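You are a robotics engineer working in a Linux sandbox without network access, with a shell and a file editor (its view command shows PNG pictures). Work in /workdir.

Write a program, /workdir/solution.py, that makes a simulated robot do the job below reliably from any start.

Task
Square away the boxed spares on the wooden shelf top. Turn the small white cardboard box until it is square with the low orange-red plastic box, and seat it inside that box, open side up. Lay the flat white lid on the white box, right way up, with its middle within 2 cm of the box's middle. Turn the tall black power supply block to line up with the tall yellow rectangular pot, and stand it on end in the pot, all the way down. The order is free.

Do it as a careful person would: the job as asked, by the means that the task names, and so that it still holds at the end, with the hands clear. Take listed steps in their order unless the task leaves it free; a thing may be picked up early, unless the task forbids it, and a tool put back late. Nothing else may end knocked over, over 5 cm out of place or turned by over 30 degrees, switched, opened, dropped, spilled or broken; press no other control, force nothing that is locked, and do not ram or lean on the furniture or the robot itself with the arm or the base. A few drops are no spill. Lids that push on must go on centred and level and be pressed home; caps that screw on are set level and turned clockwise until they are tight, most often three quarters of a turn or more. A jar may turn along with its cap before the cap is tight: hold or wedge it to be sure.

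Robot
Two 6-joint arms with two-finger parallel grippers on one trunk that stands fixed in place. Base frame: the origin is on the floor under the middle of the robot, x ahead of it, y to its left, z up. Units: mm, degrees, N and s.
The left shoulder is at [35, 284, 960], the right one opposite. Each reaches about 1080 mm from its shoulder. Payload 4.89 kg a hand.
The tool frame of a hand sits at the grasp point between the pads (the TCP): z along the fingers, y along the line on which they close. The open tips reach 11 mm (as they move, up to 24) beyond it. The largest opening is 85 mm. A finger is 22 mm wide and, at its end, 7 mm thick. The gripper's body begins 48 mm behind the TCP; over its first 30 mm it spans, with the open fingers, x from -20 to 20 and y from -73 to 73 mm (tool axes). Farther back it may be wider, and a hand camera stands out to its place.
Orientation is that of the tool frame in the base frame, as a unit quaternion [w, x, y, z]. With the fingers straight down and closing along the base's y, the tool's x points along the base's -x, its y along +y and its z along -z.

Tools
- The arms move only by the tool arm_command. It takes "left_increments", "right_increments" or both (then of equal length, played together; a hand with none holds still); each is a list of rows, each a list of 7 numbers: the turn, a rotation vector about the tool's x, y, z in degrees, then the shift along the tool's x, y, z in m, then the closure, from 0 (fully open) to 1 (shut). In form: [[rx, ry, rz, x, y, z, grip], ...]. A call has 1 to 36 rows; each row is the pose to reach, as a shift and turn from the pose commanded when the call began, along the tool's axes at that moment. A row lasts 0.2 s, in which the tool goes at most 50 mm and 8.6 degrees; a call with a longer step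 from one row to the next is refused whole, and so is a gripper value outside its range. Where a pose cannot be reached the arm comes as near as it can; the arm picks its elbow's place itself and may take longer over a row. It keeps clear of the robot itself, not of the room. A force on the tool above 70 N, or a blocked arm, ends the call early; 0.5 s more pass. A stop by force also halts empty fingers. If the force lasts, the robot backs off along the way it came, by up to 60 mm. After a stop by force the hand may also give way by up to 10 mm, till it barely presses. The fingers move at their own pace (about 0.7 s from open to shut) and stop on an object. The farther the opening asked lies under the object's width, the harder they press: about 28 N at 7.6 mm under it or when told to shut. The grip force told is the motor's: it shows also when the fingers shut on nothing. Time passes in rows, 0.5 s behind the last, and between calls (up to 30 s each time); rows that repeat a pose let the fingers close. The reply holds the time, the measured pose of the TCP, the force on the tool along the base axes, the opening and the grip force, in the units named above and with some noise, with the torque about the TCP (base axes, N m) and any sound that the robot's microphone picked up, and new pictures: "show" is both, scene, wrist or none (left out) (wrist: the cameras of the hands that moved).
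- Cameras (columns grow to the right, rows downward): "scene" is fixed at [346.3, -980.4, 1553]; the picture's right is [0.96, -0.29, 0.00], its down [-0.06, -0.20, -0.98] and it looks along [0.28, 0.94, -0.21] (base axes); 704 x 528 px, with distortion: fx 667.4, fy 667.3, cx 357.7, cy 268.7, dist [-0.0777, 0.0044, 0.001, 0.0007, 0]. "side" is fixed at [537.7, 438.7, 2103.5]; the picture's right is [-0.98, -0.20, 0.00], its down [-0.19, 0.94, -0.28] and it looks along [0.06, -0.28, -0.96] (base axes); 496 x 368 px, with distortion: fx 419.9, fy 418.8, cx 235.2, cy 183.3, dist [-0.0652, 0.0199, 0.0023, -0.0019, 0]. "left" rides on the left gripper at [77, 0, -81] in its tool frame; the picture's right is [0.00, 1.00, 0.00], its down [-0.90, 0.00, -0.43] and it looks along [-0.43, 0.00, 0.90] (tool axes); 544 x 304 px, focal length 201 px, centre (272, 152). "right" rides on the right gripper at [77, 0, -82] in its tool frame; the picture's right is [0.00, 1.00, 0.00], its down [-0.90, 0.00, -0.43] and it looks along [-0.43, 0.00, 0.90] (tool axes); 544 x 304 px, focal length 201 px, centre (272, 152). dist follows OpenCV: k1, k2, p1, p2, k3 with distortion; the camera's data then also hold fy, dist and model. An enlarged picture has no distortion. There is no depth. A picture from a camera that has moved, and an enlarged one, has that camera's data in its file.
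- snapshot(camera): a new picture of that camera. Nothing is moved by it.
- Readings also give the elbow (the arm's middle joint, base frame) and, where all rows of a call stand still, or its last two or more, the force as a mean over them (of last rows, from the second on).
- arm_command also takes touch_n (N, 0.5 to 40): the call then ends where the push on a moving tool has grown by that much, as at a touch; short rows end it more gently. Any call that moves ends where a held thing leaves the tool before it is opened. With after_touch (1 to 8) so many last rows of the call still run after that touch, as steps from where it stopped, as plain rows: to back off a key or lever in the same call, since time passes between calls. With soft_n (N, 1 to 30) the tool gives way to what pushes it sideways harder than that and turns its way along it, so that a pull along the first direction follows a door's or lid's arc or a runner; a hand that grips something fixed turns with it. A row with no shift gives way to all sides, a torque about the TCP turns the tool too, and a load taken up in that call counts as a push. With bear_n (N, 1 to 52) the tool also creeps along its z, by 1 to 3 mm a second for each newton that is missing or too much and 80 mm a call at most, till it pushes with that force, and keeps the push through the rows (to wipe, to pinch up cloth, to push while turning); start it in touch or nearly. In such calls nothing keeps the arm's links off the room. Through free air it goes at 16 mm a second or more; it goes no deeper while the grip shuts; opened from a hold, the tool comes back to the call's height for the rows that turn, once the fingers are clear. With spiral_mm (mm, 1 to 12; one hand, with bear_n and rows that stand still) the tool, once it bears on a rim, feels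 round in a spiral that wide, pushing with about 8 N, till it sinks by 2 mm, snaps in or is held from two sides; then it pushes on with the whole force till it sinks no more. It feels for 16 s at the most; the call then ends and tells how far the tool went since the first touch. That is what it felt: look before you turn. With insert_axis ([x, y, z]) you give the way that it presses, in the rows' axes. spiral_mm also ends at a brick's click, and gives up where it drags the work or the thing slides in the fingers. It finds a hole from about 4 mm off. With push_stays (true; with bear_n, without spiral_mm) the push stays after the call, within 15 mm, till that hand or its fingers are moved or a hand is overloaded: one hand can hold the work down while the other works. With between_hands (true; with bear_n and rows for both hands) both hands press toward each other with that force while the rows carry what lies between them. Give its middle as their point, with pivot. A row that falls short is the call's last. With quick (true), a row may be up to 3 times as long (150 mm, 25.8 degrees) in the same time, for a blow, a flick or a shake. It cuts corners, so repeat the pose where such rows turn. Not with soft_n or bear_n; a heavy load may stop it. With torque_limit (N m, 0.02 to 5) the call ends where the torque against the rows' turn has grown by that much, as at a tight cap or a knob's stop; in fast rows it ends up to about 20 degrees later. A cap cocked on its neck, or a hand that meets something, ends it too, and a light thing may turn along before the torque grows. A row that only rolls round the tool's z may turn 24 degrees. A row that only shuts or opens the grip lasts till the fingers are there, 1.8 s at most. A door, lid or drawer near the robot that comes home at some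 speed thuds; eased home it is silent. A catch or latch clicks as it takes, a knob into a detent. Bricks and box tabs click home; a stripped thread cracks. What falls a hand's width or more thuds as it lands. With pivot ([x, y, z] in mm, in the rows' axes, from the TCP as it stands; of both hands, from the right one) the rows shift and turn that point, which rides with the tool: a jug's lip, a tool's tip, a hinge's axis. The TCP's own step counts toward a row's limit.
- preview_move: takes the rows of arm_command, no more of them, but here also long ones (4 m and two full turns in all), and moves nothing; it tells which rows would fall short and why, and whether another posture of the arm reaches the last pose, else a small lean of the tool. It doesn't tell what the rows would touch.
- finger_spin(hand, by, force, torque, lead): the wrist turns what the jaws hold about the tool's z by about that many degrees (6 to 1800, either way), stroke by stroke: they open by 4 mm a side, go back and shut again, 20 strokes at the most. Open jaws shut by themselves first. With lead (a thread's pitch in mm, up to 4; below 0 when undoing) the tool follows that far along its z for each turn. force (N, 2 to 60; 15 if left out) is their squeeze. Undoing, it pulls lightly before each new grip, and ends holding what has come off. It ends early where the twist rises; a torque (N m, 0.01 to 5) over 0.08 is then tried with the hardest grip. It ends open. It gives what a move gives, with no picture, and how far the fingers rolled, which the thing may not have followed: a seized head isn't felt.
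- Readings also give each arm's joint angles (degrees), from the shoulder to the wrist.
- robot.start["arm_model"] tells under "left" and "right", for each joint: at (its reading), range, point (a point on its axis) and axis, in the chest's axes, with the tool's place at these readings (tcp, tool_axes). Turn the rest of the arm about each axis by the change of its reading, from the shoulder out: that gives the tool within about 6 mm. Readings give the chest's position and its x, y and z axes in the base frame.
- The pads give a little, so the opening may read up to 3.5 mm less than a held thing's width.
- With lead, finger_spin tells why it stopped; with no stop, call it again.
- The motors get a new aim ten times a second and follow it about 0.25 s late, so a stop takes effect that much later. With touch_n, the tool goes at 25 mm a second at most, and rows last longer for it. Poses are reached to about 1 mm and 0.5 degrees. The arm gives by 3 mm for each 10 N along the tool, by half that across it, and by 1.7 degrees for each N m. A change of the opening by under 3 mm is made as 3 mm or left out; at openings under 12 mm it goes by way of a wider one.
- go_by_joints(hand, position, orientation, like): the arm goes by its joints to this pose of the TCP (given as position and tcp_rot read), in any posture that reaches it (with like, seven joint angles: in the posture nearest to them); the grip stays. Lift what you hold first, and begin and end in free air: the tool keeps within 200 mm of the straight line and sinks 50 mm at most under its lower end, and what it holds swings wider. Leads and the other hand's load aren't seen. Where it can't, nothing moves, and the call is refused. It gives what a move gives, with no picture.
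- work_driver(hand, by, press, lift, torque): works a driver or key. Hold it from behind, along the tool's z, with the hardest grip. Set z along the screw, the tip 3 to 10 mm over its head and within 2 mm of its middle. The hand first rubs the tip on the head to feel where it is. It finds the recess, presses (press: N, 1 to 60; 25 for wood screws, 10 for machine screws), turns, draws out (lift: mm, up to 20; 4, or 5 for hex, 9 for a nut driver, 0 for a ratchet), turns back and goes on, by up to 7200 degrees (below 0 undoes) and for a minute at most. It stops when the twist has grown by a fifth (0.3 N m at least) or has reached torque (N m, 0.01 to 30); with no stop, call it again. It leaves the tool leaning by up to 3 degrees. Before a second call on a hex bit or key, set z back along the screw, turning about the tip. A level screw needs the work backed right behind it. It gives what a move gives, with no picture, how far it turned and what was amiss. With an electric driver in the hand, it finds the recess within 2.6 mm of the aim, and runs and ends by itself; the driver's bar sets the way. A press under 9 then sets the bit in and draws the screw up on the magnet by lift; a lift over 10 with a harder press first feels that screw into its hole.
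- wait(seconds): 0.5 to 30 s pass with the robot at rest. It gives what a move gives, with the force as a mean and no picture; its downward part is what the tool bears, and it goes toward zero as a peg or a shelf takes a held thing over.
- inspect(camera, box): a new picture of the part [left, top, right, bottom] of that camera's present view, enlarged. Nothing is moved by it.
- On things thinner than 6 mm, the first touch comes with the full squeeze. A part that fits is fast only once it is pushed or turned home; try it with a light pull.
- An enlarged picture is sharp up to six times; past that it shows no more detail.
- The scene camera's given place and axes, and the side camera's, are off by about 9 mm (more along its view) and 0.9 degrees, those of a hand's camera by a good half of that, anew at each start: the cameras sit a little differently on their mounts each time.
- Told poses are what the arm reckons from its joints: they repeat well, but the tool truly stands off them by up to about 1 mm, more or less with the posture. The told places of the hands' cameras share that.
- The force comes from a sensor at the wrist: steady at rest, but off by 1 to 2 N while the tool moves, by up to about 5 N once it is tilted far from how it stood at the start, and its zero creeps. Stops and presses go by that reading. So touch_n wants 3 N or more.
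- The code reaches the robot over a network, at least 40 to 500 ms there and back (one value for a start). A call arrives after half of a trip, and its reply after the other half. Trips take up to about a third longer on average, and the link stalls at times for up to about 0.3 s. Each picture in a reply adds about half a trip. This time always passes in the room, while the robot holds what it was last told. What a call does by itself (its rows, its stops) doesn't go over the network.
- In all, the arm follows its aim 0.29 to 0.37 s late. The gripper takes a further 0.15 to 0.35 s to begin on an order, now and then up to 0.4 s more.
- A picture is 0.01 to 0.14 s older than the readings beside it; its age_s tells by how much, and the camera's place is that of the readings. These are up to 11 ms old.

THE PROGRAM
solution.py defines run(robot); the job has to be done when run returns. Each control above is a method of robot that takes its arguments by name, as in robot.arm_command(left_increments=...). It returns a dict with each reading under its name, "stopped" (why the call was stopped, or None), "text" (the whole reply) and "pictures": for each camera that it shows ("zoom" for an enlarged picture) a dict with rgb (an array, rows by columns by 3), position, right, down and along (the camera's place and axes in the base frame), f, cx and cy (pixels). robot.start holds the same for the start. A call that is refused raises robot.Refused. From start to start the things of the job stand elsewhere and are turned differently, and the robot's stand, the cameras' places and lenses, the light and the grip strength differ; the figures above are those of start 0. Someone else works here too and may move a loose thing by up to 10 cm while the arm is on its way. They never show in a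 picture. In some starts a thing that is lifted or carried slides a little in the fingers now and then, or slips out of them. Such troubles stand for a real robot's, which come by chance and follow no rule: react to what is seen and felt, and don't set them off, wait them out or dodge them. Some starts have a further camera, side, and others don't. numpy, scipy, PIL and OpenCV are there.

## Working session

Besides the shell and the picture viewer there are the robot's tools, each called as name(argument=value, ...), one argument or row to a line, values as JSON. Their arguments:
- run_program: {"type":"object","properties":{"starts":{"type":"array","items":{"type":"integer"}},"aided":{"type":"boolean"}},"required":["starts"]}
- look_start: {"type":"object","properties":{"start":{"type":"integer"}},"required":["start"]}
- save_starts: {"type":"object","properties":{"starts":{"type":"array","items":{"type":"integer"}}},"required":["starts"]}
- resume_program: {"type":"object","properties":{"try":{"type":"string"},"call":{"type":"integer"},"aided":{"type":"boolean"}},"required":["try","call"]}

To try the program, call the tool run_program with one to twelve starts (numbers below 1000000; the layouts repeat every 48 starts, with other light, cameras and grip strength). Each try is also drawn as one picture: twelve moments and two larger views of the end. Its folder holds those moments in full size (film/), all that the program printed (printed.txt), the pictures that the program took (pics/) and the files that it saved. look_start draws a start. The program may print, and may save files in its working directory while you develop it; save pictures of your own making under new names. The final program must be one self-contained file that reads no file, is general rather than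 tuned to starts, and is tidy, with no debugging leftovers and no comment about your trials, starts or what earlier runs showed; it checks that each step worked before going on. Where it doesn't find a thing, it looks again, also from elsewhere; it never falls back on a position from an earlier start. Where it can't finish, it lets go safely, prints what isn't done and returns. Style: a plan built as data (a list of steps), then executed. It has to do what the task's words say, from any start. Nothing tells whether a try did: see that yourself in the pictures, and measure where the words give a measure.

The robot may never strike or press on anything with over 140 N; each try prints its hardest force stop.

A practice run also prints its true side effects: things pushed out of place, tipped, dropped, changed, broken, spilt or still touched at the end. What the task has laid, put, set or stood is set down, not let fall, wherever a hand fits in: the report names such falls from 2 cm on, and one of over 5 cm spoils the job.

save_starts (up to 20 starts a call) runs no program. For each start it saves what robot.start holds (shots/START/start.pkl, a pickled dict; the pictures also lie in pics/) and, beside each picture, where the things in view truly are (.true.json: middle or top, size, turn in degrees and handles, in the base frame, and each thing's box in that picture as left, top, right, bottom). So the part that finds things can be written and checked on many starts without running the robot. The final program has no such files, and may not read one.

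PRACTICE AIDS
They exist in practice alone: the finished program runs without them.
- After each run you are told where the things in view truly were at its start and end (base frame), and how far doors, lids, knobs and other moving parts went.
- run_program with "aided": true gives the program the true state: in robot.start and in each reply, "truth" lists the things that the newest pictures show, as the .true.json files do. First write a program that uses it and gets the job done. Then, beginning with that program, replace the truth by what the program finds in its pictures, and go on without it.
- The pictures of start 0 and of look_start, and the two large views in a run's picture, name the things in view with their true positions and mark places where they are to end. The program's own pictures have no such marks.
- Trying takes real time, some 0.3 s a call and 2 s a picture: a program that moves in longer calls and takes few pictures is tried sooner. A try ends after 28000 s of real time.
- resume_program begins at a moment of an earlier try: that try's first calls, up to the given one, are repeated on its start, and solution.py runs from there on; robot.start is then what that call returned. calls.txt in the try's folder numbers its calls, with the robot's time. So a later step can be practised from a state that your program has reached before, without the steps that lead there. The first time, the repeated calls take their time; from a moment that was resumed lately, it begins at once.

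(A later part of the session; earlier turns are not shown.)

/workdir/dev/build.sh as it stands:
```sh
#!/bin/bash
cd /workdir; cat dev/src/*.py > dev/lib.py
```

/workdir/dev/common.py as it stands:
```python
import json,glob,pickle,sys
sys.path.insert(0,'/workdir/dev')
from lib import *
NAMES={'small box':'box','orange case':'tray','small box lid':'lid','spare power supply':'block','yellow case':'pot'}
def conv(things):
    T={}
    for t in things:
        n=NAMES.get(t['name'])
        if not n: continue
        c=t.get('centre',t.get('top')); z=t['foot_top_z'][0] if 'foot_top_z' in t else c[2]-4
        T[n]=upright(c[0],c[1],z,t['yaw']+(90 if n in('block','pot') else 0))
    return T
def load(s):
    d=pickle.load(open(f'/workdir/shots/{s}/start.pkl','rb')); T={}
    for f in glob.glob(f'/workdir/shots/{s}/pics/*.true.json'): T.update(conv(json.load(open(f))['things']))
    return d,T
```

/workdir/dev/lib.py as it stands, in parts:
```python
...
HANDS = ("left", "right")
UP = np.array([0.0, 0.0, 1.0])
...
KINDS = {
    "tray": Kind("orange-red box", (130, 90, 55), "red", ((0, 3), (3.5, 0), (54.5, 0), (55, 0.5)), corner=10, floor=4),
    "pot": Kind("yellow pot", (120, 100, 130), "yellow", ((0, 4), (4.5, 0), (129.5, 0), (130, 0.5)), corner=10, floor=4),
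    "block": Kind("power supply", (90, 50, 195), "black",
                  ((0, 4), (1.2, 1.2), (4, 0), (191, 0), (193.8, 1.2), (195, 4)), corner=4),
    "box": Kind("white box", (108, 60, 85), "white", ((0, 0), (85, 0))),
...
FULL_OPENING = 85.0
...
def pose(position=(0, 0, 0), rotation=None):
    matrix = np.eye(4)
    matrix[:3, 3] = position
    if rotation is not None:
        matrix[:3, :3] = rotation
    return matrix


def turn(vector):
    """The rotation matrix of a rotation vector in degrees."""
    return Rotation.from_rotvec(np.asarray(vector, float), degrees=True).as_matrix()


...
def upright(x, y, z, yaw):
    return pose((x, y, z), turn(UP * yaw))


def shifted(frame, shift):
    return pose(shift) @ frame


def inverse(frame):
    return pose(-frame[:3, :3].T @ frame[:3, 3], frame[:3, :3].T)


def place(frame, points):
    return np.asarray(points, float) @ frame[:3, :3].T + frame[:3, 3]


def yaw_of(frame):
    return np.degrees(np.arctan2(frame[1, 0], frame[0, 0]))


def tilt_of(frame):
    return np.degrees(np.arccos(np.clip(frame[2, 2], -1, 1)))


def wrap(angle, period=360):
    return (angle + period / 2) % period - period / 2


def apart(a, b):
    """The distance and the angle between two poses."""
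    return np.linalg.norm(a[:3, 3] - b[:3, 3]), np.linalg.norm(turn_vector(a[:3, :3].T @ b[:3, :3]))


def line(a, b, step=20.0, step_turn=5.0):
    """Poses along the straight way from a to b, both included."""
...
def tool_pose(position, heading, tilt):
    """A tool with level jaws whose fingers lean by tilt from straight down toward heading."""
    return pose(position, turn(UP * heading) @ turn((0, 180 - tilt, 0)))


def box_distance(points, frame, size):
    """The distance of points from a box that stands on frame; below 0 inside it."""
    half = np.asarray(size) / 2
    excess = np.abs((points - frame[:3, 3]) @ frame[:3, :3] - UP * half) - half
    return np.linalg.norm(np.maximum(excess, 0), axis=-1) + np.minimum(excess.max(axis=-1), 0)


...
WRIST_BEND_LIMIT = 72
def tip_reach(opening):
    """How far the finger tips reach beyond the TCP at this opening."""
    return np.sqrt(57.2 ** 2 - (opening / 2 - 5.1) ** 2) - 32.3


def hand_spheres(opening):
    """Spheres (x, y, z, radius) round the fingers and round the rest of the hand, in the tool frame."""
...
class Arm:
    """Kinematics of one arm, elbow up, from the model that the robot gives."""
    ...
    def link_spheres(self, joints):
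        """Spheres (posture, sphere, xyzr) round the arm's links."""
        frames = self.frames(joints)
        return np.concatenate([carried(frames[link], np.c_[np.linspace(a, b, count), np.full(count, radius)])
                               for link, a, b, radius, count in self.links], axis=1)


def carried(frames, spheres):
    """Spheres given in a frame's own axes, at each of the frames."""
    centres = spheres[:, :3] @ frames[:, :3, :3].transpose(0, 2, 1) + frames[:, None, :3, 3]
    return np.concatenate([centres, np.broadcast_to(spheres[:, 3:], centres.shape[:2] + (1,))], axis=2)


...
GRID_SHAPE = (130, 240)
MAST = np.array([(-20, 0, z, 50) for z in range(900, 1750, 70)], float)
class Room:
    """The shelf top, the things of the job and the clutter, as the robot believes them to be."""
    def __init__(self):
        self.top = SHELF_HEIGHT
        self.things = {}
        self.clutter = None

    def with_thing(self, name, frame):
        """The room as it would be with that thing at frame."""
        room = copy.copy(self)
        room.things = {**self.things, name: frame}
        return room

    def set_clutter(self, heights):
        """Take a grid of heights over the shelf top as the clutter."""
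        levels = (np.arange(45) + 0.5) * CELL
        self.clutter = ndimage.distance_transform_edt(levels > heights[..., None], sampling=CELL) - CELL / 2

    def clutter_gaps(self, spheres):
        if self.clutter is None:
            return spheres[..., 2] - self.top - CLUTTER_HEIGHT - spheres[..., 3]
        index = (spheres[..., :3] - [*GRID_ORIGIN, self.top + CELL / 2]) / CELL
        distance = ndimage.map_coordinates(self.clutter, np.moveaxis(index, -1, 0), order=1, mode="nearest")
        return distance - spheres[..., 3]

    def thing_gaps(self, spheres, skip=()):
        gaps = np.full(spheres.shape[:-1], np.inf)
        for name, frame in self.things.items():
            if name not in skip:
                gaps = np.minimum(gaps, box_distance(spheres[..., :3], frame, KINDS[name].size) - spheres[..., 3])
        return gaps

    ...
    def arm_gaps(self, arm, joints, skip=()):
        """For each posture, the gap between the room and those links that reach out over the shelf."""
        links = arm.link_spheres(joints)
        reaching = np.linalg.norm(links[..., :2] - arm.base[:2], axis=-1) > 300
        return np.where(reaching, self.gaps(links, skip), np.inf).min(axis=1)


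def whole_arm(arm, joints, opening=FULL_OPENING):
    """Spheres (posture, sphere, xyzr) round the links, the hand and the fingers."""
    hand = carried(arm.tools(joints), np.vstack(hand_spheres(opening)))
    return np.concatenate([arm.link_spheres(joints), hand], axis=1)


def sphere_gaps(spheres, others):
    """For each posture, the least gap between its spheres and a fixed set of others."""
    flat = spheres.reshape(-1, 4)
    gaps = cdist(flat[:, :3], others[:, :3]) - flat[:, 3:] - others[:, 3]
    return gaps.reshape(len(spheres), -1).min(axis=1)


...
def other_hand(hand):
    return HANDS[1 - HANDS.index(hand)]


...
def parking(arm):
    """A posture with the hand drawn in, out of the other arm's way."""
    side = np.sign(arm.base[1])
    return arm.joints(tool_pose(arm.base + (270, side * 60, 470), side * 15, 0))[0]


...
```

```bash
cd /workdir && for d in runs/007_*; do echo "== $d"; cut -c1-150 $d/log.txt | sed "s/{'name'.*'yaw'/ yaw/; s/'foot_top.*//" | tr '\n' '|' | sed 's/  */ /g'; echo; done
```

```text
== runs/007_start10
block right t 21 w 66.7 F 33.5 tilt60 b6 z174| lift [ 1. -0. -0.] 0 66.7| carry [ 1. 0. -1.] 1 66.4| hover [ 1. -0. -1.] 0 66.4| down [ 0. 0. -0.] 1 66.4|TROUBLE the right hand did not get there: stopped in row 5 (right hand): the held thing left the tool; the commanded pose is now the measured one afte| yaw: -49.0, 'tilt': 0, |block right t 56 w 65.6 F 33.7 tilt55 b6 z174| lift [ 1. 1. -0.] 1 65.6| carry [ 1. 0. -0.] 0 65.6| hover [ 1. 1. -1.] 0 65.6| down [1. 1. 0.] 0 65.6| end [2. 1. 0.] yaw: -50.0, 'tilt': 0, |box left t 91 w 58.9 F 11.1 tilt20 b0 z79| lift [ 0. -1. 0.] 0 58.9| carry [ 1. -0. 0.] 0 58.9| hover [ 1. 0. -1.] 0 58.9| down [ 1. -0. 0.] 0 58.9| end [1. 0. 0.] yaw: -9.0, 'tilt': 0, |lid left t 122 w 59.9 F 18.9 tilt20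 b4 z25| lift [-0. -1. -1.] 0 59.9| carry [-0. -0. -0.] 1 59.9| hover [-0. 0. -1.] 0 59.9| down [-0. -0. -0.] 0 59.9| end [-1. 0. 0.] yaw: -9.0, 'tilt': 0, |
== runs/007_start12
block right t 24 w 60.9 F 20.2 tilt-45 b0 z174| lift [ -1. -3. -11.] 1 49.9| carry [ -1. -3. -11.] 0 49.9| hover [ -0. -3. -12.] 0 49.9| down [ -0. -3. -11.] 0 49.9| end [ 0. -3. 0.] yaw: -6.0, 'tilt': 0, |box right t 60 w 58.9 F 10.8 tilt5 b0 z77| lift [-0. 0. 0.] 0 58.9| carry [ 0. -0. -0.] 0 58.9| hover [-0. -1. 0.] 0 58.9| down [-0. -0. 0.] 0 58.9| end [ 0. 0. -0.] yaw: 166.0, 'tilt': 0, |lid right t 96 w 60.0 F 18.1 tilt0 b0 z23| lift [ 0. -0. 0.] 1 60.0| carry [-1. -0. 0.] 1 60.0| hover [-0. 0. -0.] 1 60.0| down [-0. -1. 0.] 1 60.0| end [-1. 0. 0.] yaw: -14.0, 'tilt': 0, |
== runs/007_start13
block right t 18 w 64.4 F 20.6 tilt80 b6 z174| lift [ -1. -1. -18.] 1 61.7| carry [ -3. -3. -21.] 4 58.1| hover [ -3. -4. -21.] 4 58.1| down [ -3. -3. -21.] 4 58.1| end [-4. -5. -4.] yaw: -45.0, 'tilt': 0, |box left t 54 w 59.1 F 9.8 tilt5 b0 z77| lift [ 1. 1. -1.] 0 58.7| carry [ 0. 1. -1.] 0 58.7| hover [ 0. 0. -1.] 1 58.7| down [ 0. 1. -1.] 0 58.7| end [ 0. 1. -0.] yaw: 144.0, 'tilt': 0, |lid left t 81 w 60.1 F 17.8 tilt5 b2 z24| lift [-0. 0. 0.] 1 60.1| carry [ 0. -0. 1.] 1 60.1| hover [0. 0. 0.] 1 60.1| down [0. 1. 0.] 1 60.1| end [1. 0. 0.] yaw: -35.0, 'tilt': 0, |
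== runs/007_start16
block right t 20 w 68.1 F 27.7 tilt75 b6 z162| lift [ 0. -0. -0.] 1 67.5| carry [-0. 0. 0.] 0 67.2| hover [0. 0. 0.] 0 67.2| down [-0. 0. 0.] 0 67.2|TROUBLE the right hand did not get there: stopped in row 4 (right hand): the held thing left the tool; the commanded pose is now the measured one afte| yaw: -45.0, 'tilt': 0, |block right t 55 w 61.5 F 29.9 tilt85 b6 z174| lift [ 1. -0. -1.] 0 61.5| carry [ 0. 1. -0.] 0 61.5| hover [ 0. 1. -0.] 1 61.5| down [ 0. 1. -0.] 0 61.2| end [-1. 1. 0.] yaw: -44.0, 'tilt': 0, |box left t 94 w 58.8 F 15.0 tilt25 b0 z79| lift [-1. -1. 0.] 1 58.8| carry [-1. -1. -0.] 0 58.8| hover [-1. -1. -1.] 1 58.8| down [-1. -1. 0.] 0 58.8| end [-1. -0. 0.] yaw: -158.0, 'tilt': 0, |lid left t 123 w 60.0 F 19.3 tilt20 b4 z25| lift [-0. -1. 0.] 1 60.0| carry [-0. -1. -0.] 0 60.0| hover [-1. -1. -0.] 0 60.0| down [-1. -1. -0.] 1 60.0| end [-1. -1. 0.] yaw: 22.0, 'tilt': 0, |
== runs/007_start17
block right t 19 w 63.2 F 39.3 tilt80 b6 z162| lift [-0. 1. -0.] 0 63.2| carry [1. 1. 0.] 0 63.2| hover [0. 1. 0.] 0 63.2| down [1. 1. 0.] 0 63.2| end [1. 1. 0.] yaw: 136.0, 'tilt': 0, |box left t 57 w 58.8 F 15.8 tilt-20 b0 z79| lift [-0. 0. -1.] 0 58.8| carry [-0. 0. -1.] 0 58.8| hover [-0. -0. -0.] 0 58.8| down [ 0. 0. -0.] 0 58.8| end [-0. 1. -0.] yaw: 14.0, 'tilt': 0, |lid left t 87 w 60.1 F 24.8 tilt15 b4 z25| lift [ 0. -0. -0.] 1 60.1| carry [-0. -0. -4.] 2 60.1| hover [-0. 0. -4.] 2 60.1| down [-0. 0. -4.] 0 60.1| end [-1. 0. -0.] yaw: 14.0, 'tilt': 0, |
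== runs/007_start19
block right t 20 w 66.0 F 34.6 tilt70 b6 z174| lift [ 1. -0. 0.] 0 65.6| carry [1. 0. 0.] 0 65.6| hover [0. 0. 0.] 0 65.6| down [1. 1. 0.] 0 65.6|TROUBLE the right hand did not get there: stopped in row 5 (right hand): the held thing left the tool; the commanded pose is now the measured one afte| yaw: -32.0, 'tilt': 0, |block right t 56 w 66.0 F 34.7 tilt70 b6 z174| lift [ 1. 0. -1.] 0 66.0| carry [ 0. 1. -0.] 1 66.0| hover [ 0. 1. -1.] 0 66.0| down [ 0. 0. -0.] 0 66.0|TROUBLE the right hand did not get there: stopped in row 4 (right hand): the held thing left the tool; the commanded pose is now the measured one afte| yaw: -32.0, 'tilt': 0, |block right t 91 w 66.0 F 34.3 tilt70 b6 z174| lift [ 0. 1. -0.] 0 65.6| carry [ 0. 1. -0.] 0 65.6| hover [ 1. 1. -1.] 0 65.6| down [ 0. 1. -0.] 0 65.6| end [ 0. 2. -0.] yaw: -31.0, 'tilt': 0, |box left t 127 w 58.8 F 14.2 tilt5 b0 z77| lift [ 1. -1. -0.] 1 58.8| carry [ 1. -0. -1.] 0 58.8| hover [ 0. -0. -0.] 0 58.8| down [ 1. -1. -0.] 0 58.8| end [ 0. -1. 0.] yaw: 135.0, 'tilt': 0, |lid left t 156 w 60.0 F 18.9 tilt0 b0 z23| lift [-1. -0. 1.] 0 60.0| carry [-1. 1. -2.] 0 60.0| hover [ 0. 1. -2.] 0 60.0| down [-1. 1. -2.] 2 60.0| end [-1. 1. 0.] yaw: -45.0, 'tilt': 4, |
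== runs/007_start20
block right t 20 w 64.8 F 15.8 tilt80 b6 z162| lift [-3. 1. -3.] 4 60.0| carry [-3. -2. -4.] 1 60.0| hover [-3. -2. -4.] 1 60.0| down [-3. -2. -3.] 4 60.0|TROUBLE the right hand did not get there: stopped in row 3 (right hand): the held thing left the tool; the commanded pose is now the measured one afte| yaw: -51.0, 'tilt': 0, |block right t 56 w 49.9 F 17.8 tilt85 b20 z162| lift [-1. -1. 0.] 0 49.9| carry [-1. -0. -1.] 0 49.9| hover [-0. -0. 0.] 0 49.9| down [-1. -0. 0.] 0 49.9| end [ 0. -2. 0.] yaw: -45.0, 'tilt': 0, |box left t 95 w 59.2 F 7.6 tilt10 b0 z78| lift [-1. -0. 0.] 0 59.2| carry [-0. 1. 0.] 0 59.2| hover [-0. 0. -0.] 0 59.2| down [-1. 0. 0.] 0 59.2| end [-1. 0. 0.] yaw: 0.0, 'tilt': 0, |lid left t 125 w 60.0 F 20.2 tilt10 b4 z24| lift [-0. 0. -0.] 0 60.0|TROUBLE the left hand did not get there: stopped in row 9 (left hand): the held thing left the tool; the commanded pose is now the measured one after | yaw: 13.0, 'tilt': 0, |lid left t 144 w 60.0 F 20.2 tilt10 b4 z24| lift [-0. -0. 0.] 0 60.0| carry [-0. -0. 0.] 0 60.0| hover [ 0. -0. 0.] 0 60.0| down [0. 0. 0.] 0 60.0| end [0. 0. 0.] yaw: 0.0, 'tilt': 0, |
== runs/007_start22
block right t 20 w 63.2 F 31.0 tilt80 b6 z174| lift [ 1. -1. 0.] 0 63.2| carry [ 1. -0. -0.] 1 62.9| hover [ 2. -0. -0.] 0 62.9| down [ 1. -0. -1.] 0 62.9| end [1. 1. 0.] yaw: 135.0, 'tilt': 0, |box left t 60 w 58.9 F 16.9 tilt15 b0 z78| lift [-0. -0. 0.] 0 58.9| carry [ 0. 0. -1.] 0 58.9| hover [-0. 0. -0.] 0 58.9| down [-1. -0. -1.] 0 58.9| end [-1. -0. 0.] yaw: -24.0, 'tilt': 0, |lid left t 89 w 60.1 F 21.2 tilt10 b4 z24| lift [ 1. 0. -0.] 0 60.1| carry [ 1. -0. -0.] 0 60.1| hover [ 1. -1. -0.] 1 60.1| down [ 0. -0. -1.] 0 60.1| end [-0. -0. 0.] yaw: -24.0, 'tilt': 0, |
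== runs/007_start23
block right t 20 w 65.9 F 24.2 tilt75 b6 z162| lift [ -2. 1. -19.] 0 65.5| carry [ -3. -3. -21.] 2 65.1| hover [ -7. -1. -22.] 3 64.8| down [ -8. -1. -26.] 7 57.0| end [-8. 0. -5.] yaw: -80.0, 'tilt': 0, |box left t 65 w 58.5 F 14.2 tilt30 b0 z79| lift [-0. -1. 0.] 0 58.5| carry [ 0. 1. -0.] 0 58.5| hover [ 0. 1. -0.] 0 58.5| down [0. 1. 0.] 0 58.5| end [-0. -0. 0.] yaw: 39.0, 'tilt': 0, |moved in approach None|lid left t 111 w 59.9 F 18.3 tilt25 b2 z26| lift [0. 1. 1.] 0 59.9| carry [1. 0. 0.] 1 59.9| hover [1. 1. 0.] 0 59.9| down [ 1. 1. -1.] 4 59.9| end [1. 1. 0.] yaw: 39.0, 'tilt': 4, |
== runs/007_start24
block right t 22 w 64.2 F 38.8 tilt80 b6 z162| lift [ 1. -0. 0.] 0 64.2| carry [ 0. -1. -0.] 6 63.8| hover [ 0. -0. -0.] 6 63.8| down [ 1. -1. 0.] 0 63.8| end [ 1. -1. 0.] yaw: 135.0, 'tilt': 0, |moved at pre|box left t 68 w 58.9 F 19.3 tilt-55 b0 z77| lift [-0. -2. -3.] 1 58.5| carry [ 0. -2. -3.] 1 58.5| hover [ 0. -1. -3.] 1 58.1| down [-0. -1. -3.] 0 58.1| end [0. 0. 0.] yaw: 92.0, 'tilt': 0, |lid left t 98 w 60.0 F 25.1 tilt-50 b8 z24| lift [-0. -1. 2.] 1 60.0| carry [-0. -1. 2.] 1 60.0| hover [-1. -1. 3.] 1 60.0| down [-0. -1. 2.] 0 60.0| end [-0. -0. 0.] yaw: 92.0, 'tilt': 0, |
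== runs/007_start25
block right t 22 w 60.8 F 40.9 tilt70 b12 z162| lift [-0. 1. 0.] 0 60.8| carry [-0. 1. 1.] 6 60.8| hover [0. 1. 0.] 6 60.8| down [ 0. 1. -0.] 0 60.4| end [0. 0. 0.] yaw: -45.0, 'tilt': 0, |box left t 65 w 58.4 F 15.9 tilt15 b0 z78| lift [-1. -0. -1.] 1 58.4| carry [ 0. -0. -1.] 1 58.4| hover [ 0. -0. -1.] 1 58.4| down [ 0. -0. -0.] 0 58.8| end [1. 0. 0.] yaw: 176.0, 'tilt': 0, |lid left t 102 w 60.0 F 22.1 tilt15 b4 z25| lift [-0. 0. -0.] 0 60.0| carry [-0. -0. -0.] 0 60.0| hover [-1. 0. -0.] 0 60.0| down [ 0. -1. -0.] 0 60.0| end [ 0. -0. 0.] yaw: -4.0, 'tilt': 0, |
== runs/007_start6
block right t 23 w 62.6 F 26.7 tilt85 b6 z174| lift [ -5. -1. -23.] 1 64.9| carry [ -3. -3. -24.] 3 59.5| hover [ -3. -3. -24.] 3 59.5| down [ -3. -3. -25.] 2 59.5|TROUBLE the right hand did not get there: stopped in row 4 (right hand): the held thing left the tool; the commanded pose is now the measured one afte| yaw: -44.0, 'tilt': 0, |block no plan|moved at pre|box left t 79 w 58.8 F 11.9 tilt20 b0 z79| lift [-1. -1. -1.] 0 58.8|TROUBLE the left hand did not get there: stopped in row 6 (left hand): the held thing left the tool; the commanded pose is now the measured one after | yaw: -4.0, 'tilt': 0, |box left t 104 w 58.8 F 11.9 tilt15 b0 z78| lift [0. 1. 0.] 1 58.8| carry [ 0. -0. -10.] 2 58.8| hover [ 0. -1. -10.] 2 58.8| down [ -0. 1. -10.] 0 58.8| end [ 0. -0. 0.] yaw: -56.0, 'tilt': 0, |lid left t 139 w 59.8 F 17.6 tilt15 b4 z25| lift [ 0. 0. -0.] 0 59.8| carry [ 1. -1. -5.] 2 59.8| hover [ 1. -0. -4.] 2 59.8| down [ 1. -0. -5.] 0 59.8| end [ 0. -0. 0.] yaw: -56.0, 'tilt': 0, |
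```

```bash
cd /workdir/dev && cat > src/60_plan.py <<'E'
# ---------------------------------------------------------------- planning a move

PLUG_DEPTH = 8
LIFT = 22
LEAST_GAP = 4
RIM_CLEARANCES = (28, 14)
ENTRY_LEANS = (0, 6, 12)
TIP_CLEARANCE = 3
KNUCKLE_POINTS = np.array([(x, 0, z) for x in (-9, 0, 9) for z in (-26, -36, -46)])
DIRECT_ENOUGH = 13
REGRASP_COST = 3


@dataclass
class Grasp:
    """The tool's pose in a thing's frame. toward is the level direction from the thing to the hand."""
    tool: np.ndarray
    toward: np.ndarray
    cost: float


@dataclass
class Move:
    """One pick and place: the tool's poses along each stretch. With no target, the thing is put on the shelf."""
    name: str
    target: str | None
    hand: str
    grasp: Grasp
    goal: np.ndarray
    approach: np.ndarray
    carry: np.ndarray
    descent: np.ndarray
    retreat: np.ndarray
    cost: float


def approach_opening(name):
    return min(FULL_OPENING, KINDS[name].size[1] + 22)


def release_opening(name):
    return KINDS[name].size[1] + 14


def grip_spots(name, tilt):
    """Groups of TCP places (back from the thing's middle, height, cost) for fingers that lean by tilt."""
    tip = tip_reach(KINDS[name].size[1])
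    sine, cosine = np.sin(np.radians(tilt)), np.cos(np.radians(tilt))
    lowest = tip * cosine + 11 * sine
    if name == "lid":
        return [[((tip * sine - 11 * cosine) * min(1, tilt / 20) + back, TIP_CLEARANCE + lowest, tilt / 20 + back / 10)
                 for back in (0, 10, 20, 30)]]
    if name == "box":
        return [[(back, 57 + lowest, tilt / 40 + back / 15) for back in backs] for backs in ((0, 5, 10), (15, 22, 30))]
    return [[(back, level, 15 * max(0, back - 3 * sine) / (level - 97) + max(0, level - lowest - 145) / 12)
             for back in range(0, 31, 2) for level in levels]
            for levels in (range(152, 161, 4), range(164, 170, 2), range(171, 184, 2))]


@functools.cache
def grasps(name):
    """The ways to pinch a thing across its width between the pads, with the fingers leaning along its length."""
    size, found = KINDS[name].size, []
    body = hand_spheres(size[1])[1]
    for tilt, heading in itertools.product(range(-85, 86, 5), (0, 180)):
        toward = turn(UP * heading) @ (-1.0 if tilt >= 0 else 1.0, 0, 0)
        for spots in grip_spots(name, abs(tilt)):
            for back, level, cost in sorted(spots, key=lambda spot: spot[2]):
                tool = tool_pose(back * toward + UP * level, heading, tilt)
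                spheres = carried(tool[None], body)[0]
                if box_distance(place(tool, KNUCKLE_POINTS), np.eye(4), size).min() > 0 \
                        and (spheres[:, 2] - spheres[:, 3]).min() > 6:
                    camera_below = max(0, -tilt - 25) / 40
                    found.append(Grasp(tool, toward, cost + camera_below))
                    break
    return found


@functools.cache
def skin(name):
    """Points (as spheres of no size) all over a thing's box."""
    length, width, height = KINDS[name].size
    grid = itertools.product(np.linspace(-length / 2, length / 2, 5), np.linspace(-width / 2, width / 2, 3),
                             np.linspace(0, height, 2 + height // 45))
    return np.array([(*point, 0) for point in grid])


def seat(room, target):
    """The pose that a thing has when it rests in or on the target."""
    depth = KINDS[target].floor or KINDS[target].size[2] - PLUG_DEPTH
    return room.things[target] @ pose(UP * depth)


def holders(room, name, frame):
    """The things in or on which a thing at frame rests."""
    return [other for other, holder in room.things.items()
            if other != name and box_distance(frame[:3, 3] * (1, 1, 0) + UP * holder[2, 3], holder, KINDS[other].size) < 8
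            and holder[2, 3] < frame[2, 3] + 2]


def clear_height(room, name, frame, clearance):
    """How far a thing at frame has to rise to be clear of what it rests in or on."""
    rims = [room.things[other][2, 3] + KINDS[other].size[2] + clearance for other in holders(room, name, frame)]
    return max([frame[2, 3] + LIFT, *rims]) - frame[2, 3]


def stretch_gap(room, arm, others, name, tools, opening, grasp=None, beside=()):
    """The least gap along the tool poses, or -inf where the arm cannot follow them.

    With a grasp the thing rides along; the things named in beside may come near it and the finger tips.
    """
    joints = arm.joints(tools)
    if not np.isfinite(joints).all() or np.abs(np.diff(joints, axis=0)).max(initial=0) > 25:
        return -np.inf
    fingers, body = (carried(tools, spheres) for spheres in hand_spheres(opening))
    gaps = [room.arm_gaps(arm, joints, [name] * (grasp is not None)).min(), room.gaps(body, [name]).min() + 4,
            room.thing_gaps(fingers, [name, *beside]).min() + 3, room.clutter_gaps(fingers).min(),
            sphere_gaps(np.concatenate([arm.link_spheres(joints), body], axis=1), others).min() - 15]
    if grasp is not None:
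        load = carried(tools @ inverse(grasp.tool), skin(name))
        gaps += [room.thing_gaps(load, [name, *beside]).min() + 3, room.clutter_gaps(load).min() + 4]
    return min(gaps)


def gap_cost(gap):
    return np.inf if gap < LEAST_GAP else (max(0, 28 - gap) / 9) ** 2


def posture_cost(arm, tools):
    """Grows as a posture nears the arm's full stretch, a joint's end or a straight wrist."""
    joints = arm.joints(tools)
    room_left = np.minimum(joints - arm.low, arm.high - joints)
    room_left[:, 4] = WRIST_BEND_LIMIT - abs(joints[:, 4] - 90)
    return np.nan_to_num(((np.maximum(0, 18 - room_left) / 11) ** 2).sum(axis=1), nan=np.inf, posinf=np.inf)


def way_in(room, arm, others, name, tool, opening):
    """The best straight way for open fingers from free air to tool, round the thing name; with its cost."""
    best = np.inf, None
    spheres = np.vstack(hand_spheres(FULL_OPENING))
    beside = holders(room, name, room.things[name])
    for raised in (0, 0.6, 3):
        direction = (raised * UP - tool[:3, 2]) / np.linalg.norm(raised * UP - tool[:3, 2])
        starts = np.array([shifted(tool, direction * distance) for distance in range(50, 141, 10)])
        clear = np.minimum(room.gaps(carried(starts, spheres)).min(axis=1), 22)
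        tools = line(starts[clear.argmax()], tool)
        cost = posture_cost(arm, tools[:1])[0] / 2 + raised / 10 + gap_cost(clear.max() + 6)
        if cost < best[0]:
            cost += gap_cost(stretch_gap(room, arm, others, name, tools, opening, beside=beside))
            best = min(best, (cost, tools), key=lambda option: option[0])
    return best


def way_down(room, arm, others, name, grasp, goal):
    """The best way for a held thing from free air down to goal; with its cost.

    A thing that goes deep into another may enter leaning toward the hand, and straightens as it sinks.
    """
    best, beside = (np.inf, None), holders(room, name, goal)
    for clearance, lean in itertools.product(RIM_CLEARANCES, ENTRY_LEANS if "pot" in beside else (0,)):
        height = clear_height(room, name, goal, clearance) + KINDS[name].size[0] / 2 * np.sin(np.radians(lean))
        hover = goal @ pose(UP * height, turn(lean * np.cross(UP, grasp.toward)))
        cost = posture_cost(arm, np.array([hover, goal]) @ grasp.tool).sum() + lean / 4 + (RIM_CLEARANCES[0] - clearance) / 9
        if cost < best[0]:
            tools = line(hover, goal, step=12) @ grasp.tool
            cost += gap_cost(stretch_gap(room, arm, others, name, tools, KINDS[name].size[1], grasp, beside))
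            best = min(best, (cost, tools), key=lambda option: option[0])
    return best


def way_across(room, arm, others, name, grasp, first, last, tries=150):
    """The best way for a held thing between the tool poses first and last; with its cost."""
    start, end = first @ inverse(grasp.tool), last @ inverse(grasp.tool)
    high = max(start[2, 3], end[2, 3])
    random = np.random.default_rng(0)
    swing = wrap(yaw_of(end) - yaw_of(start))
    routes = [[start, end]]
    for index in range(tries):
        spread = max(0, index - 5) / tries
        yaw_change = swing - 360 * np.sign(swing) * (index % 4 == 3 and abs(swing) > 90)
        routes.append([start, end])
        for share in sorted(random.uniform(0, 1, 2) ** 2 if spread else (0.25 * (index % 2), 0.5)):
            position = start[:3, 3] + share * (end[:3, 3] - start[:3, 3]) + random.normal(0, 110 * spread, 3) * (1, 1, 0)
            level = high + (random.uniform(-120, 130) * spread ** 0.5 if spread else 12 * (index // 2))
            yaw = yaw_of(start) + yaw_change * np.clip(share + random.normal(0, 0.5 * spread), 0, 1)
            routes[-1].insert(-1, upright(*position[:2], max(level, min(start[2, 3], end[2, 3])), yaw))
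    lengths = [sum(max(distance, 1.5 * angle) for distance, angle in map(apart, stops, stops[1:])) for stops in routes]
    own_gap = stretch_gap(room, arm, others, name, np.array([first, last][:1]), KINDS[name].size[1], grasp)
    best = np.inf, None
    for length, stops in sorted(zip(lengths, routes), key=lambda route: route[0]):
        if length / 150 >= best[0]:
            break
        tools = np.vstack([line(a, b, step=15)[1:] for a, b in zip(stops, stops[1:])]) @ grasp.tool
        cost = length / 150 + posture_cost(arm, tools).max() / 2
        if cost < best[0]:
            gap = stretch_gap(room, arm, others, name, tools, KINDS[name].size[1], grasp)
            cost += gap_cost(max(gap, LEAST_GAP) if gap > own_gap - 0.5 > -10 else gap)
            best = min(best, (cost, tools), key=lambda option: option[0])
    return best


def plan_delivery(room, arm, others, name, grasp, first, goal):
    """The cost and the stretches (carry, descent, retreat) that take a held thing from the tool pose first to goal."""
    cost, descent = way_down(room, arm, others, name, grasp, goal)
    if descent is not None:
        extra, retreat = way_in(room.with_thing(name, goal), arm, others, name, descent[-1], release_opening(name))
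        if retreat is not None:
            more, carry = way_across(room, arm, others, name, grasp, first, descent[0])
            if carry is not None:
                return cost + extra / 2 + more / 2, (carry, descent, retreat[::-1])
    return np.inf, None


def lifted(room, name, frame):
    return shifted(frame, UP * clear_height(room, name, frame, RIM_CLEARANCES[-1]))


def reach_costs(room, arm, name, frame):
    """For each grasp, how hard the arm finds it to hold the thing at frame and just above it."""
    tools = np.array([grasp.tool for grasp in grasps(name)])
    raised = lifted(room, name, frame)
    return (posture_cost(arm, frame @ tools) + posture_cost(arm, shifted(frame, (raised - frame)[:3, 3] * 0.8) @ tools)) / 2


def both_ends(goal):
    return goal, goal @ pose(rotation=turn(UP * 180))


def grasp_options(room, arms, name, start, goal):
    """The (least cost, hand, goal, grasp) of each way to hold the thing both at start and at goal, cheapest first."""
    options = []
    for hand in HANDS:
        at_start = reach_costs(room, arms[hand], name, start) + [grasp.cost for grasp in grasps(name)]
        for end in both_ends(goal):
            bounds = at_start + reach_costs(room, arms[hand], name, end)
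            options += [(bound, hand, end, grasp) for bound, grasp in zip(bounds, grasps(name)) if bound < np.inf]
    return sorted(options, key=lambda option: option[0])


def plan_move(room, arms, name, goal, target, limit=np.inf, patience=12):
    """The cheapest Move that takes the thing to goal (either end first), or None if none costs under limit."""
    start = room.things[name]
    raised, ranked = lifted(room, name, start), []
    for bound, hand, end, grasp in grasp_options(room, arms, name, start, goal)[:20 * patience]:
        if bound >= limit or len(ranked) >= patience and bound > sorted(option[0] for option in ranked)[2]:
            break
        arm, others = arms[hand], parked_rest(arms[other_hand(hand)])
        cost, descent = way_down(room, arm, others, name, grasp, end)
        if descent is not None:
            extra, approach = way_in(room, arm, others, name, start @ grasp.tool, approach_opening(name))
            if approach is not None:
                pick_cost = grasp.cost + extra + posture_cost(arm, raised @ grasp.tool)[0]
                ranked.append((pick_cost + cost, pick_cost, hand, end, grasp, approach))
    best = None
    for bound, pick_cost, hand, end, grasp, approach in sorted(ranked, key=lambda option: option[0])[:patience]:
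        if bound + 1 >= limit:
            break
        cost, stretches = plan_delivery(room, arms[hand], parked_rest(arms[other_hand(hand)]), name, grasp,
                                        raised @ grasp.tool, end)
        if pick_cost + cost < limit:
            limit = pick_cost + cost
            best = Move(name, target, hand, grasp, end, approach, *stretches, limit)
    return best


@functools.cache
def parked_rest(idle_arm):
    """Spheres round the rest of the robot while the other arm is parked."""
    return np.vstack([whole_arm(idle_arm, parking(idle_arm))[0], MAST])


def rest_spots(room, name, near):
    """Free upright poses on the shelf for a thing, between the places where things have stood; nearest first."""
    places = [a + share * (b - a) for a, b in itertools.combinations(room.stands, 2) for share in np.linspace(0, 1, 9)]
    kept = []
    for point in sorted(places, key=lambda point: np.linalg.norm(point - near[:2, 3])):
        if all(np.linalg.norm(point - other) > 35 for other in kept):
            kept.append(point)
    spots = np.array([upright(*point, room.top, yaw_of(near) + yaw) for point in kept for yaw in range(0, 180, 20)])
    load = carried(spots, skin(name))
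    return spots[np.minimum(room.thing_gaps(load, [name]), room.clutter_gaps(load)).min(axis=1) > 14]


def plan_next_move(room, arms, name, target):
    """The Move that puts the thing in or on the target or, where that is hard, one that sets it down for a new grasp."""
    start, goal = room.things[name], seat(room, target)
    best = plan_move(room, arms, name, goal, target)
    limit = best.cost if best else np.inf
    if limit < DIRECT_ENOUGH:
        return best

    def least(a, b):
        return next((option[0] for option in grasp_options(room, arms, name, a, b)), np.inf)

    spots = [(least(start, spot) + least(spot, goal) + apart(start, spot)[0] / 100
              + gap_cost(room.thing_gaps(carried(spot[None], skin(name)), [name]).min() / 2), spot)
             for spot in rest_spots(room, name, start)[:150]]
    for rank, (bound, spot) in enumerate(sorted(spots, key=lambda option: option[0])[:40]):
        if bound == np.inf or limit < DIRECT_ENOUGH + rank:
            break
        first = plan_move(room, arms, name, spot, None, 2 * (limit - REGRASP_COST), patience=5)
        second = first and plan_move(room.with_thing(name, first.goal), arms, name, goal, target,
                                     limit - REGRASP_COST - first.cost / 2, patience=5)
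        if second:
            best, limit = first, REGRASP_COST + first.cost / 2 + second.cost
    return best


E
python - <<'E'
import re
s=open('src/30_room.py').read()
s=s.replace("        self.things = {}\n","        self.things = {}\n        self.stands = []\n")
open('src/30_room.py','w').write(s)
E
./build.sh
cat > t_plan.py <<'E'
from surv import *
import time
def desc(m,arms):
    if m is None: return 'NONE'
    q=arms[m.hand].joints(np.vstack([m.approach,m.carry,m.descent])); G=m.grasp.tool
    t=np.degrees(np.arccos(-G[2,2]))*(1 if G[2,0]<0 else -1); hov=m.descent[0]@inverse(G)
    return f"{m.hand[0]} t{t:.0f} b{np.hypot(*G[:2,3]):.0f} z{G[2,3]:.0f} l{tilt_of(hov):.0f} h{hov[2,3]-m.goal[2,3]:.0f} e{q[:,2].min():.0f} c{m.cost:.1f}"
def setup(s):
    d,T=load(s)
    if s==11: T['pot']=upright(591,-695,1100,0)
    if s==0: T['pot']=upright(905,-5,1100,45)
    room=Room(); room.things=dict(T); H=np.zeros(GRID_SHAPE); H[-1,-1]=10; room.set_clutter(H); room.stands=[t[:2,3] for t in T.values()]
    return d,room,{h:Arm(d,h) for h in HANDS}
if __name__=='__main__':
  for s in (map(int,sys.argv[1:]) if sys.argv[1:] else range(36)):
    d,room,arms=setup(s); o=f'{s:2d}'; t0=time.time()
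    for n,tg in (('block','pot'),('box','tray'),('lid','box')):
        o+=' |'
        for i in range(3):
            m=plan_next_move(room,arms,n,tg); o+=' '+desc(m,arms)
            if m is None or m.target: break
            o+=f' [{apart(room.things[n],m.goal)[0]:.0f},{apart(room.things[n],m.goal)[1]:.0f}]=>'; room.things[n]=m.goal
        room.things[n]=seat(room,tg)
    print(o,round(time.time()-t0,1),flush=True)
E
python - <<'E'
from lib import *
for n in ('block','box','lid'):
    print(n,len(grasps(n)),[(round(np.degrees(np.arccos(-g.tool[2,2]))),round(np.hypot(*g.tool[:2,3])),round(g.tool[2,3]),round(g.cost,1)) for g in grasps(n) if g.tool[2,0]<0 and g.toward[0]<0 and round(np.degrees(np.arccos(-g.tool[2,2])))%15 in(0,) ])
E
timeout 550 python t_plan.py
```

```text
block 126 [(0, 0, 171, np.float64(0.4)), (15, 0, 173, np.float64(0.4)), (30, 0, 177, np.float64(0.7)), (45, 0, 183, np.float64(1.3)), (60, 28, 160, np.float64(6.0)), (60, 28, 166, np.float64(5.6)), (60, 18, 183, np.float64(4.2)), (75, 24, 160, np.float64(5.0)), (75, 24, 164, np.float64(5.0)), (75, 20, 181, np.float64(4.7))]
box 106 [(0, 0, 76, 0.0), (0, 15, 76, 1.0), (15, 0, 78, 0.4), (15, 15, 78, 1.4), (30, 0, 79, 0.8), (30, 15, 79, 1.8), (45, 0, 78, 1.1), (45, 15, 78, 2.1), (60, 30, 76, 3.5)]
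lid 44 [(0, 0, 22, 0.0), (15, 4, 24, 0.8), (30, 0, 25, 1.5), (45, 6, 24, 2.2)]
 0 | r t65 b22 z177 l6 h159 e30 c8.0 | l t20 b0 z79 l0 h79 e32 c1.4 | l t15 b4 z24 l0 h36 e33 c2.0 1.0
 1 | l t60 b18 z183 l0 h22 e49 c4.4 [0,40]=> r t70 b24 z164 l0 h154 e38 c5.8 | r t35 b0 z79 l0 h79 e34 c1.6 | l t-45 b6 z24 l0 h36 e25 c5.8 1.3
 2 | r t65 b26 z164 l0 h154 e23 c8.7 | l t45 b0 z78 l0 h79 e30 c2.1 | l t20 b4 z25 l0 h36 e27 c3.2 1.2
 3 | r t85 b20 z164 l0 h154 e34 c5.8 | l t15 b0 z78 l0 h79 e34 c3.3 | l t15 b4 z24 l0 h36 e38 c2.0 1.6
 4 | r t85 b20 z164 l0 h154 e22 c7.0 | r t40 b0 z79 l0 h79 e29 c4.1 | l t0 b0 z22 l0 h22 e70 c0.2 [0,40]=> r t45 b6 z24 l0 h36 e31 c6.8 1.4
 5 | r t85 b20 z164 l0 h154 e34 c5.4 | l t50 b0 z78 l0 h79 e17 c5.1 | r t40 b4 z25 l0 h36 e25 c5.2 0.9
 6 | r t85 b20 z164 l0 h154 e34 c5.6 | l t-20 b0 z79 l0 h79 e33 c1.4 | l t-15 b4 z24 l0 h36 e31 c2.4 0.7
 7 | l t60 b18 z183 l0 h22 e34 c4.6 [0,20]=> r t65 b22 z177 l0 h154 e27 c7.9 | l t25 b0 z79 l0 h79 e38 c1.4 | l t20 b4 z25 l0 h36 e32 c2.1 1.3
 8 | NONE | r t25 b0 z79 l0 h79 e28 c1.4 | l t40 b4 z25 l0 h36 e23 c4.9 1.0
 9 | r t80 b22 z164 l0 h154 e32 c6.0 | l t15 b0 z78 l0 h79 e31 c1.2 | l t15 b4 z24 l0 h36 e36 c2.0 0.4
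10 | r t60 b18 z183 l0 h154 e41 c5.1 | l t20 b0 z79 l0 h79 e32 c1.2 | l t20 b4 z25 l0 h36 e37 c2.2 0.6
11 | r t-25 b0 z177 l0 h154 e38 c1.6 | r t0 b0 z76 l0 h79 e84 c0.7 | r t0 b0 z22 l0 h36 e74 c1.4 1.2
12 | r t30 b0 z177 l0 h154 e37 c1.5 | r t5 b0 z77 l0 h79 e74 c1.2 | r t0 b0 z22 l0 h36 e56 c1.3 0.9
13 | r t85 b20 z164 l0 h154 e42 c5.4 | l t10 b0 z78 l0 h79 e40 c1.0 | l t5 b2 z23 l0 h36 e36 c1.5 0.4
14 | l t70 b24 z164 l6 h159 e25 c8.5 | l t20 b0 z79 l0 h79 e37 c1.2 | l t-15 b4 z24 l0 h36 e32 c2.0 0.8
15 | r t25 b0 z177 l0 h22 e39 c0.8 [0,20]=> l t70 b24 z164 l0 h154 e32 c5.9 | l t-25 b0 z79 l0 h79 e35 c1.4 | l t15 b4 z24 l0 h36 e31 c2.4 1.6
16 | r t80 b22 z171 l0 h154 e31 c5.9 | l t30 b0 z79 l0 h79 e36 c1.6 | l t25 b2 z25 l0 h36 e35 c2.6 0.7
17 | r t80 b22 z164 l0 h154 e32 c6.5 | l t-20 b0 z79 l0 h79 e34 c1.1 | l t15 b4 z24 l0 h36 e31 c1.9 0.5
18 | l t60 b18 z183 l12 h163 e21 c13.2 | l t-10 b0 z78 l0 h79 e34 c1.0 | l t0 b0 z22 l0 h36 e30 c1.1 1.3
19 | r t85 b20 z164 l0 h154 e48 c5.5 | l t5 b0 z77 l0 h79 e34 c1.1 | l t5 b2 z23 l0 h36 e39 c1.4 0.6
20 | r t85 b20 z164 l6 h159 e29 c7.2 | l t15 b0 z78 l0 h79 e38 c1.1 | l t10 b4 z24 l0 h36 e34 c2.0 0.4
21 | r t25 b0 z177 l0 h22 e36 c1.2 [0,100]=> l t65 b22 z177 l0 h154 e34 c5.6 | l t-5 b0 z77 l0 h79 e31 c0.9 | l t0 b0 z22 l0 h36 e35 c1.0 1.3
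22 | r t80 b22 z164 l0 h154 e40 c5.6 | l t15 b0 z78 l0 h79 e33 c1.2 | l t15 b4 z24 l0 h36 e38 c2.1 0.5
23 | r t75 b24 z164 l0 h154 e29 c6.0 | l t35 b0 z79 l0 h79 e34 c1.7 | l t30 b0 z25 l0 h36 e35 c2.9 0.8
24 | r t85 b20 z164 l0 h154 e22 c6.9 | l t50 b0 z78 l0 h79 e21 c3.8 | l t-50 b8 z24 l0 h36 e24 c5.2 0.7
25 | r t70 b24 z164 l6 h159 e27 c9.5 | l t15 b0 z78 l0 h79 e32 c1.1 | l t15 b4 z24 l0 h36 e37 c1.9 0.6
26 | r t80 b22 z164 l12 h163 e28 c8.9 | l t25 b0 z79 l0 h79 e35 c1.5 | l t-20 b4 z25 l0 h36 e31 c2.3 0.6
27 | r t60 b18 z183 l0 h154 e33 c5.3 | l t30 b0 z79 l0 h79 e36 c1.5 | l t25 b2 z25 l0 h36 e30 c2.5 0.5
28 | r t70 b24 z160 l12 h163 e25 c10.9 | r t35 b0 z79 l0 h79 e30 c1.8 | r t40 b4 z25 l0 h36 e39 c3.4 0.6
29 | r t60 b18 z183 l6 h159 e28 c7.3 | l t30 b0 z79 l0 h79 e39 c1.6 | l t25 b2 z25 l0 h36 e35 c2.6 0.5
30 | r t40 b0 z181 l0 h154 e33 c2.5 | l t45 b0 z78 l0 h79 e35 c1.8 | l t40 b4 z25 l0 h36 e33 c3.1 0.8
31 | r t-15 b0 z173 l0 h154 e33 c1.3 | r t0 b0 z76 l0 h79 e72 c0.9 | r t0 b0 z22 l0 h36 e46 c1.3 1.1
32 | r t25 b0 z177 l0 h154 e38 c1.6 | r t0 b0 z76 l0 h79 e73 c0.8 | r t0 b0 z22 l0 h36 e54 c1.5 0.6
33 | r t65 b26 z164 l6 h159 e22 c9.2 | l t35 b0 z79 l0 h79 e35 c1.7 | l t25 b2 z25 l0 h36 e30 c2.7 0.9
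34 | r t70 b24 z160 l0 h154 e25 c8.6 | r t25 b0 z79 l0 h79 e34 c1.4 | l t25 b2 z25 l0 h36 e32 c2.7 1.0
35 | r t65 b26 z164 l6 h159 e29 c9.8 | r t40 b0 z79 l0 h79 e31 c1.9 | r t25 b2 z25 l0 h36 e39 c2.6 1.1
```

```bash
cd /workdir/dev && cat > t.py <<'E'
from t_plan import *
d,room,arms=setup(8)
print({n:(t[:2,3],round(yaw_of(t))) for n,t in room.things.items()})
st=room.things['block']
for h in HANDS:
    c=reach_costs(room,arms[h],'block',st)
    for g,x in zip(grasps('block'),c):
        if x<np.inf:
            G=g.tool; print(h,round(np.degrees(np.arccos(-G[2,2]))*(1 if G[2,0]<0 else -1)),g.toward[0].round(),G[2,3],x.round(1),arms[h].joints(st@G)[0].round(),way_in(room,arms[h],parked_rest(arms[other_hand(h)]),'block',st@G,72)[0])
print(len(rest_spots(room,'block',st)))
E
python t.py
```

```text
{'box': (array([625., 157.]), 97), 'tray': (array([718.,  13.]), 50), 'lid': (array([634., 357.]), 15), 'block': (array([ 882., -184.]), 102), 'pot': (array([945., -38.]), 45)}
93
```

```bash
cd /workdir/dev && cat > t.py <<'E'
from t_plan import *
d,room,arms=setup(8)
st0=room.things['block']
for tw in range(-50,51,5):
  st=st0@pose(rotation=turn(UP*tw)); o=f'{tw}'
  for h in HANDS:
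    c=reach_costs(room,arms[h],'block',st); i=c.argmin(); G=grasps('block')[i].tool
    if c[i]<np.inf: o+=f" {h} t{np.degrees(np.arccos(-G[2,2]))*(1 if G[2,0]<0 else -1):.0f} z{G[2,3]} c{c[i]:.1f} {arms[h].joints(st@G)[0].round()} {way_in(room.with_thing('block',st),arms[h],parked_rest(arms[other_hand(h)]),'block',st@G,72)[0]:.1f}"
  print(o)
print(d['arm_model']['right']['range'],arms['right'].upper,arms['right'].fore,arms['right'].hand_length,arms['right'].offset,arms['left'].offset)
for s in range(36):
    d,room,arms=setup(s); t=room.things['block']; v=t[:2,3]-arms['right'].base[:2]
    print(s,round(np.linalg.norm(v)),round(wrap(yaw_of(t)-np.degrees(np.arctan2(v[1],v[0])),180)),end=' | ')
E
python t.py
```

```text
-50 right t-65 z160.0 c0.0 [ -8.  28.  68. 144.  38. 144.] 0.0
-45 right t-60 z160.0 c0.0 [ -8.  29.  62. 127.  38. 133.] 0.0
-40 right t-55 z160.0 c0.0 [ -8.  32.  54. 111.  40. 122.] 0.0
-35 right t-55 z160.0 c0.0 [ -9.  34.  48. 102.  38. 114.] 0.0
-30 right t-55 z160.0 c0.0 [ -9.  37.  41.  91.  36. 106.] 0.0
-25 right t-60 z160.0 c0.3 [-10.  40.  37.  83.  30.  97.] 0.2
-20 right t-65 z160.0 c1.7 [-10.  45.  28.  69.  25.  85.] 1.6
-15
-10
-5
0
5
10
15 left t75 z160.0 c1.2 [ 18.  59.  24. 152.  47. -14.] inf
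20 left t80 z160.0 c0.3 [ 19.  58.  30. 165.  52.  -8.] inf right t-70 z160.0 c2.9 [  24.   52.   25.   99.  158. -113.] inf
25 left t80 z160.0 c0.0 [ 21.  56.  34. 168.  58.  -6.] inf right t65 z160.0 c0.7 [ 23.  48.  32. 107. 152.  59.] 0.5
30 left t80 z160.0 c0.0 [ 22.  54.  37. 170.  65.  -5.] inf right t60 z160.0 c0.0 [ 22.  44.  36. 111. 144.  54.] 0.0
35 left t75 z160.0 c0.0 [ 24.  52.  38. 164.  72.  -5.] inf right t-60 z160.0 c0.0 [  21.   41.   43.  121.  141. -134.] 0.0
40 left t75 z160.0 c0.0 [ 26.  51.  38. 164.  78.  -3.] inf right t-65 z160.0 c0.0 [  21.   39.   51.  138.  141. -145.] 0.0
45 left t75 z160.0 c0.0 [ 27.  52.  38. 165.  85.  -1.] inf right t-65 z160.0 c0.0 [  20.   37.   56.  145.  137. -151.] 0.0
50 left t80 z160.0 c0.0 [ 29.  54.  37. 171.  91.   0.] inf right t-55 z160.0 c0.0 [  18.   33.   55.  133.  126. -149.] 0.0
[[-170.0, 170.0], [-95.0, 112.0], [0.0, 0.0], [2.0, 164.0], [-66.0, 273.0], [-170.0, 170.0], [-175.0, 175.0]] 425.0257258846494 392.004412200827 242.0405682163498 133.96197175366734 -133.98042523521374
0 779 -67 | 1 764 87 | 2 746 -84 | 3 804 -50 | 4 806 23 | 5 825 14 | 6 833 -14 | 7 768 82 | 8 855 86 | 9 783 32 | 10 713 -38 | 11 488 34 | 12 465 -69 | 13 783 21 | 14 790 78 | 15 764 -7 | 16 837 -41 | 17 807 35 | 18 898 -55 | 19 731 -25 | 20 823 -34 | 21 722 49 | 22 782 20 | 23 848 -47 | 24 815 -6 | 25 842 48 | 26 892 -17 | 27 743 39 | 28 822 20 | 29 766 -73 | 30 710 68 | 31 440 29 | 32 469 -15 | 33 782 68 | 34 832 -67 | 35 818 65 | 
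```

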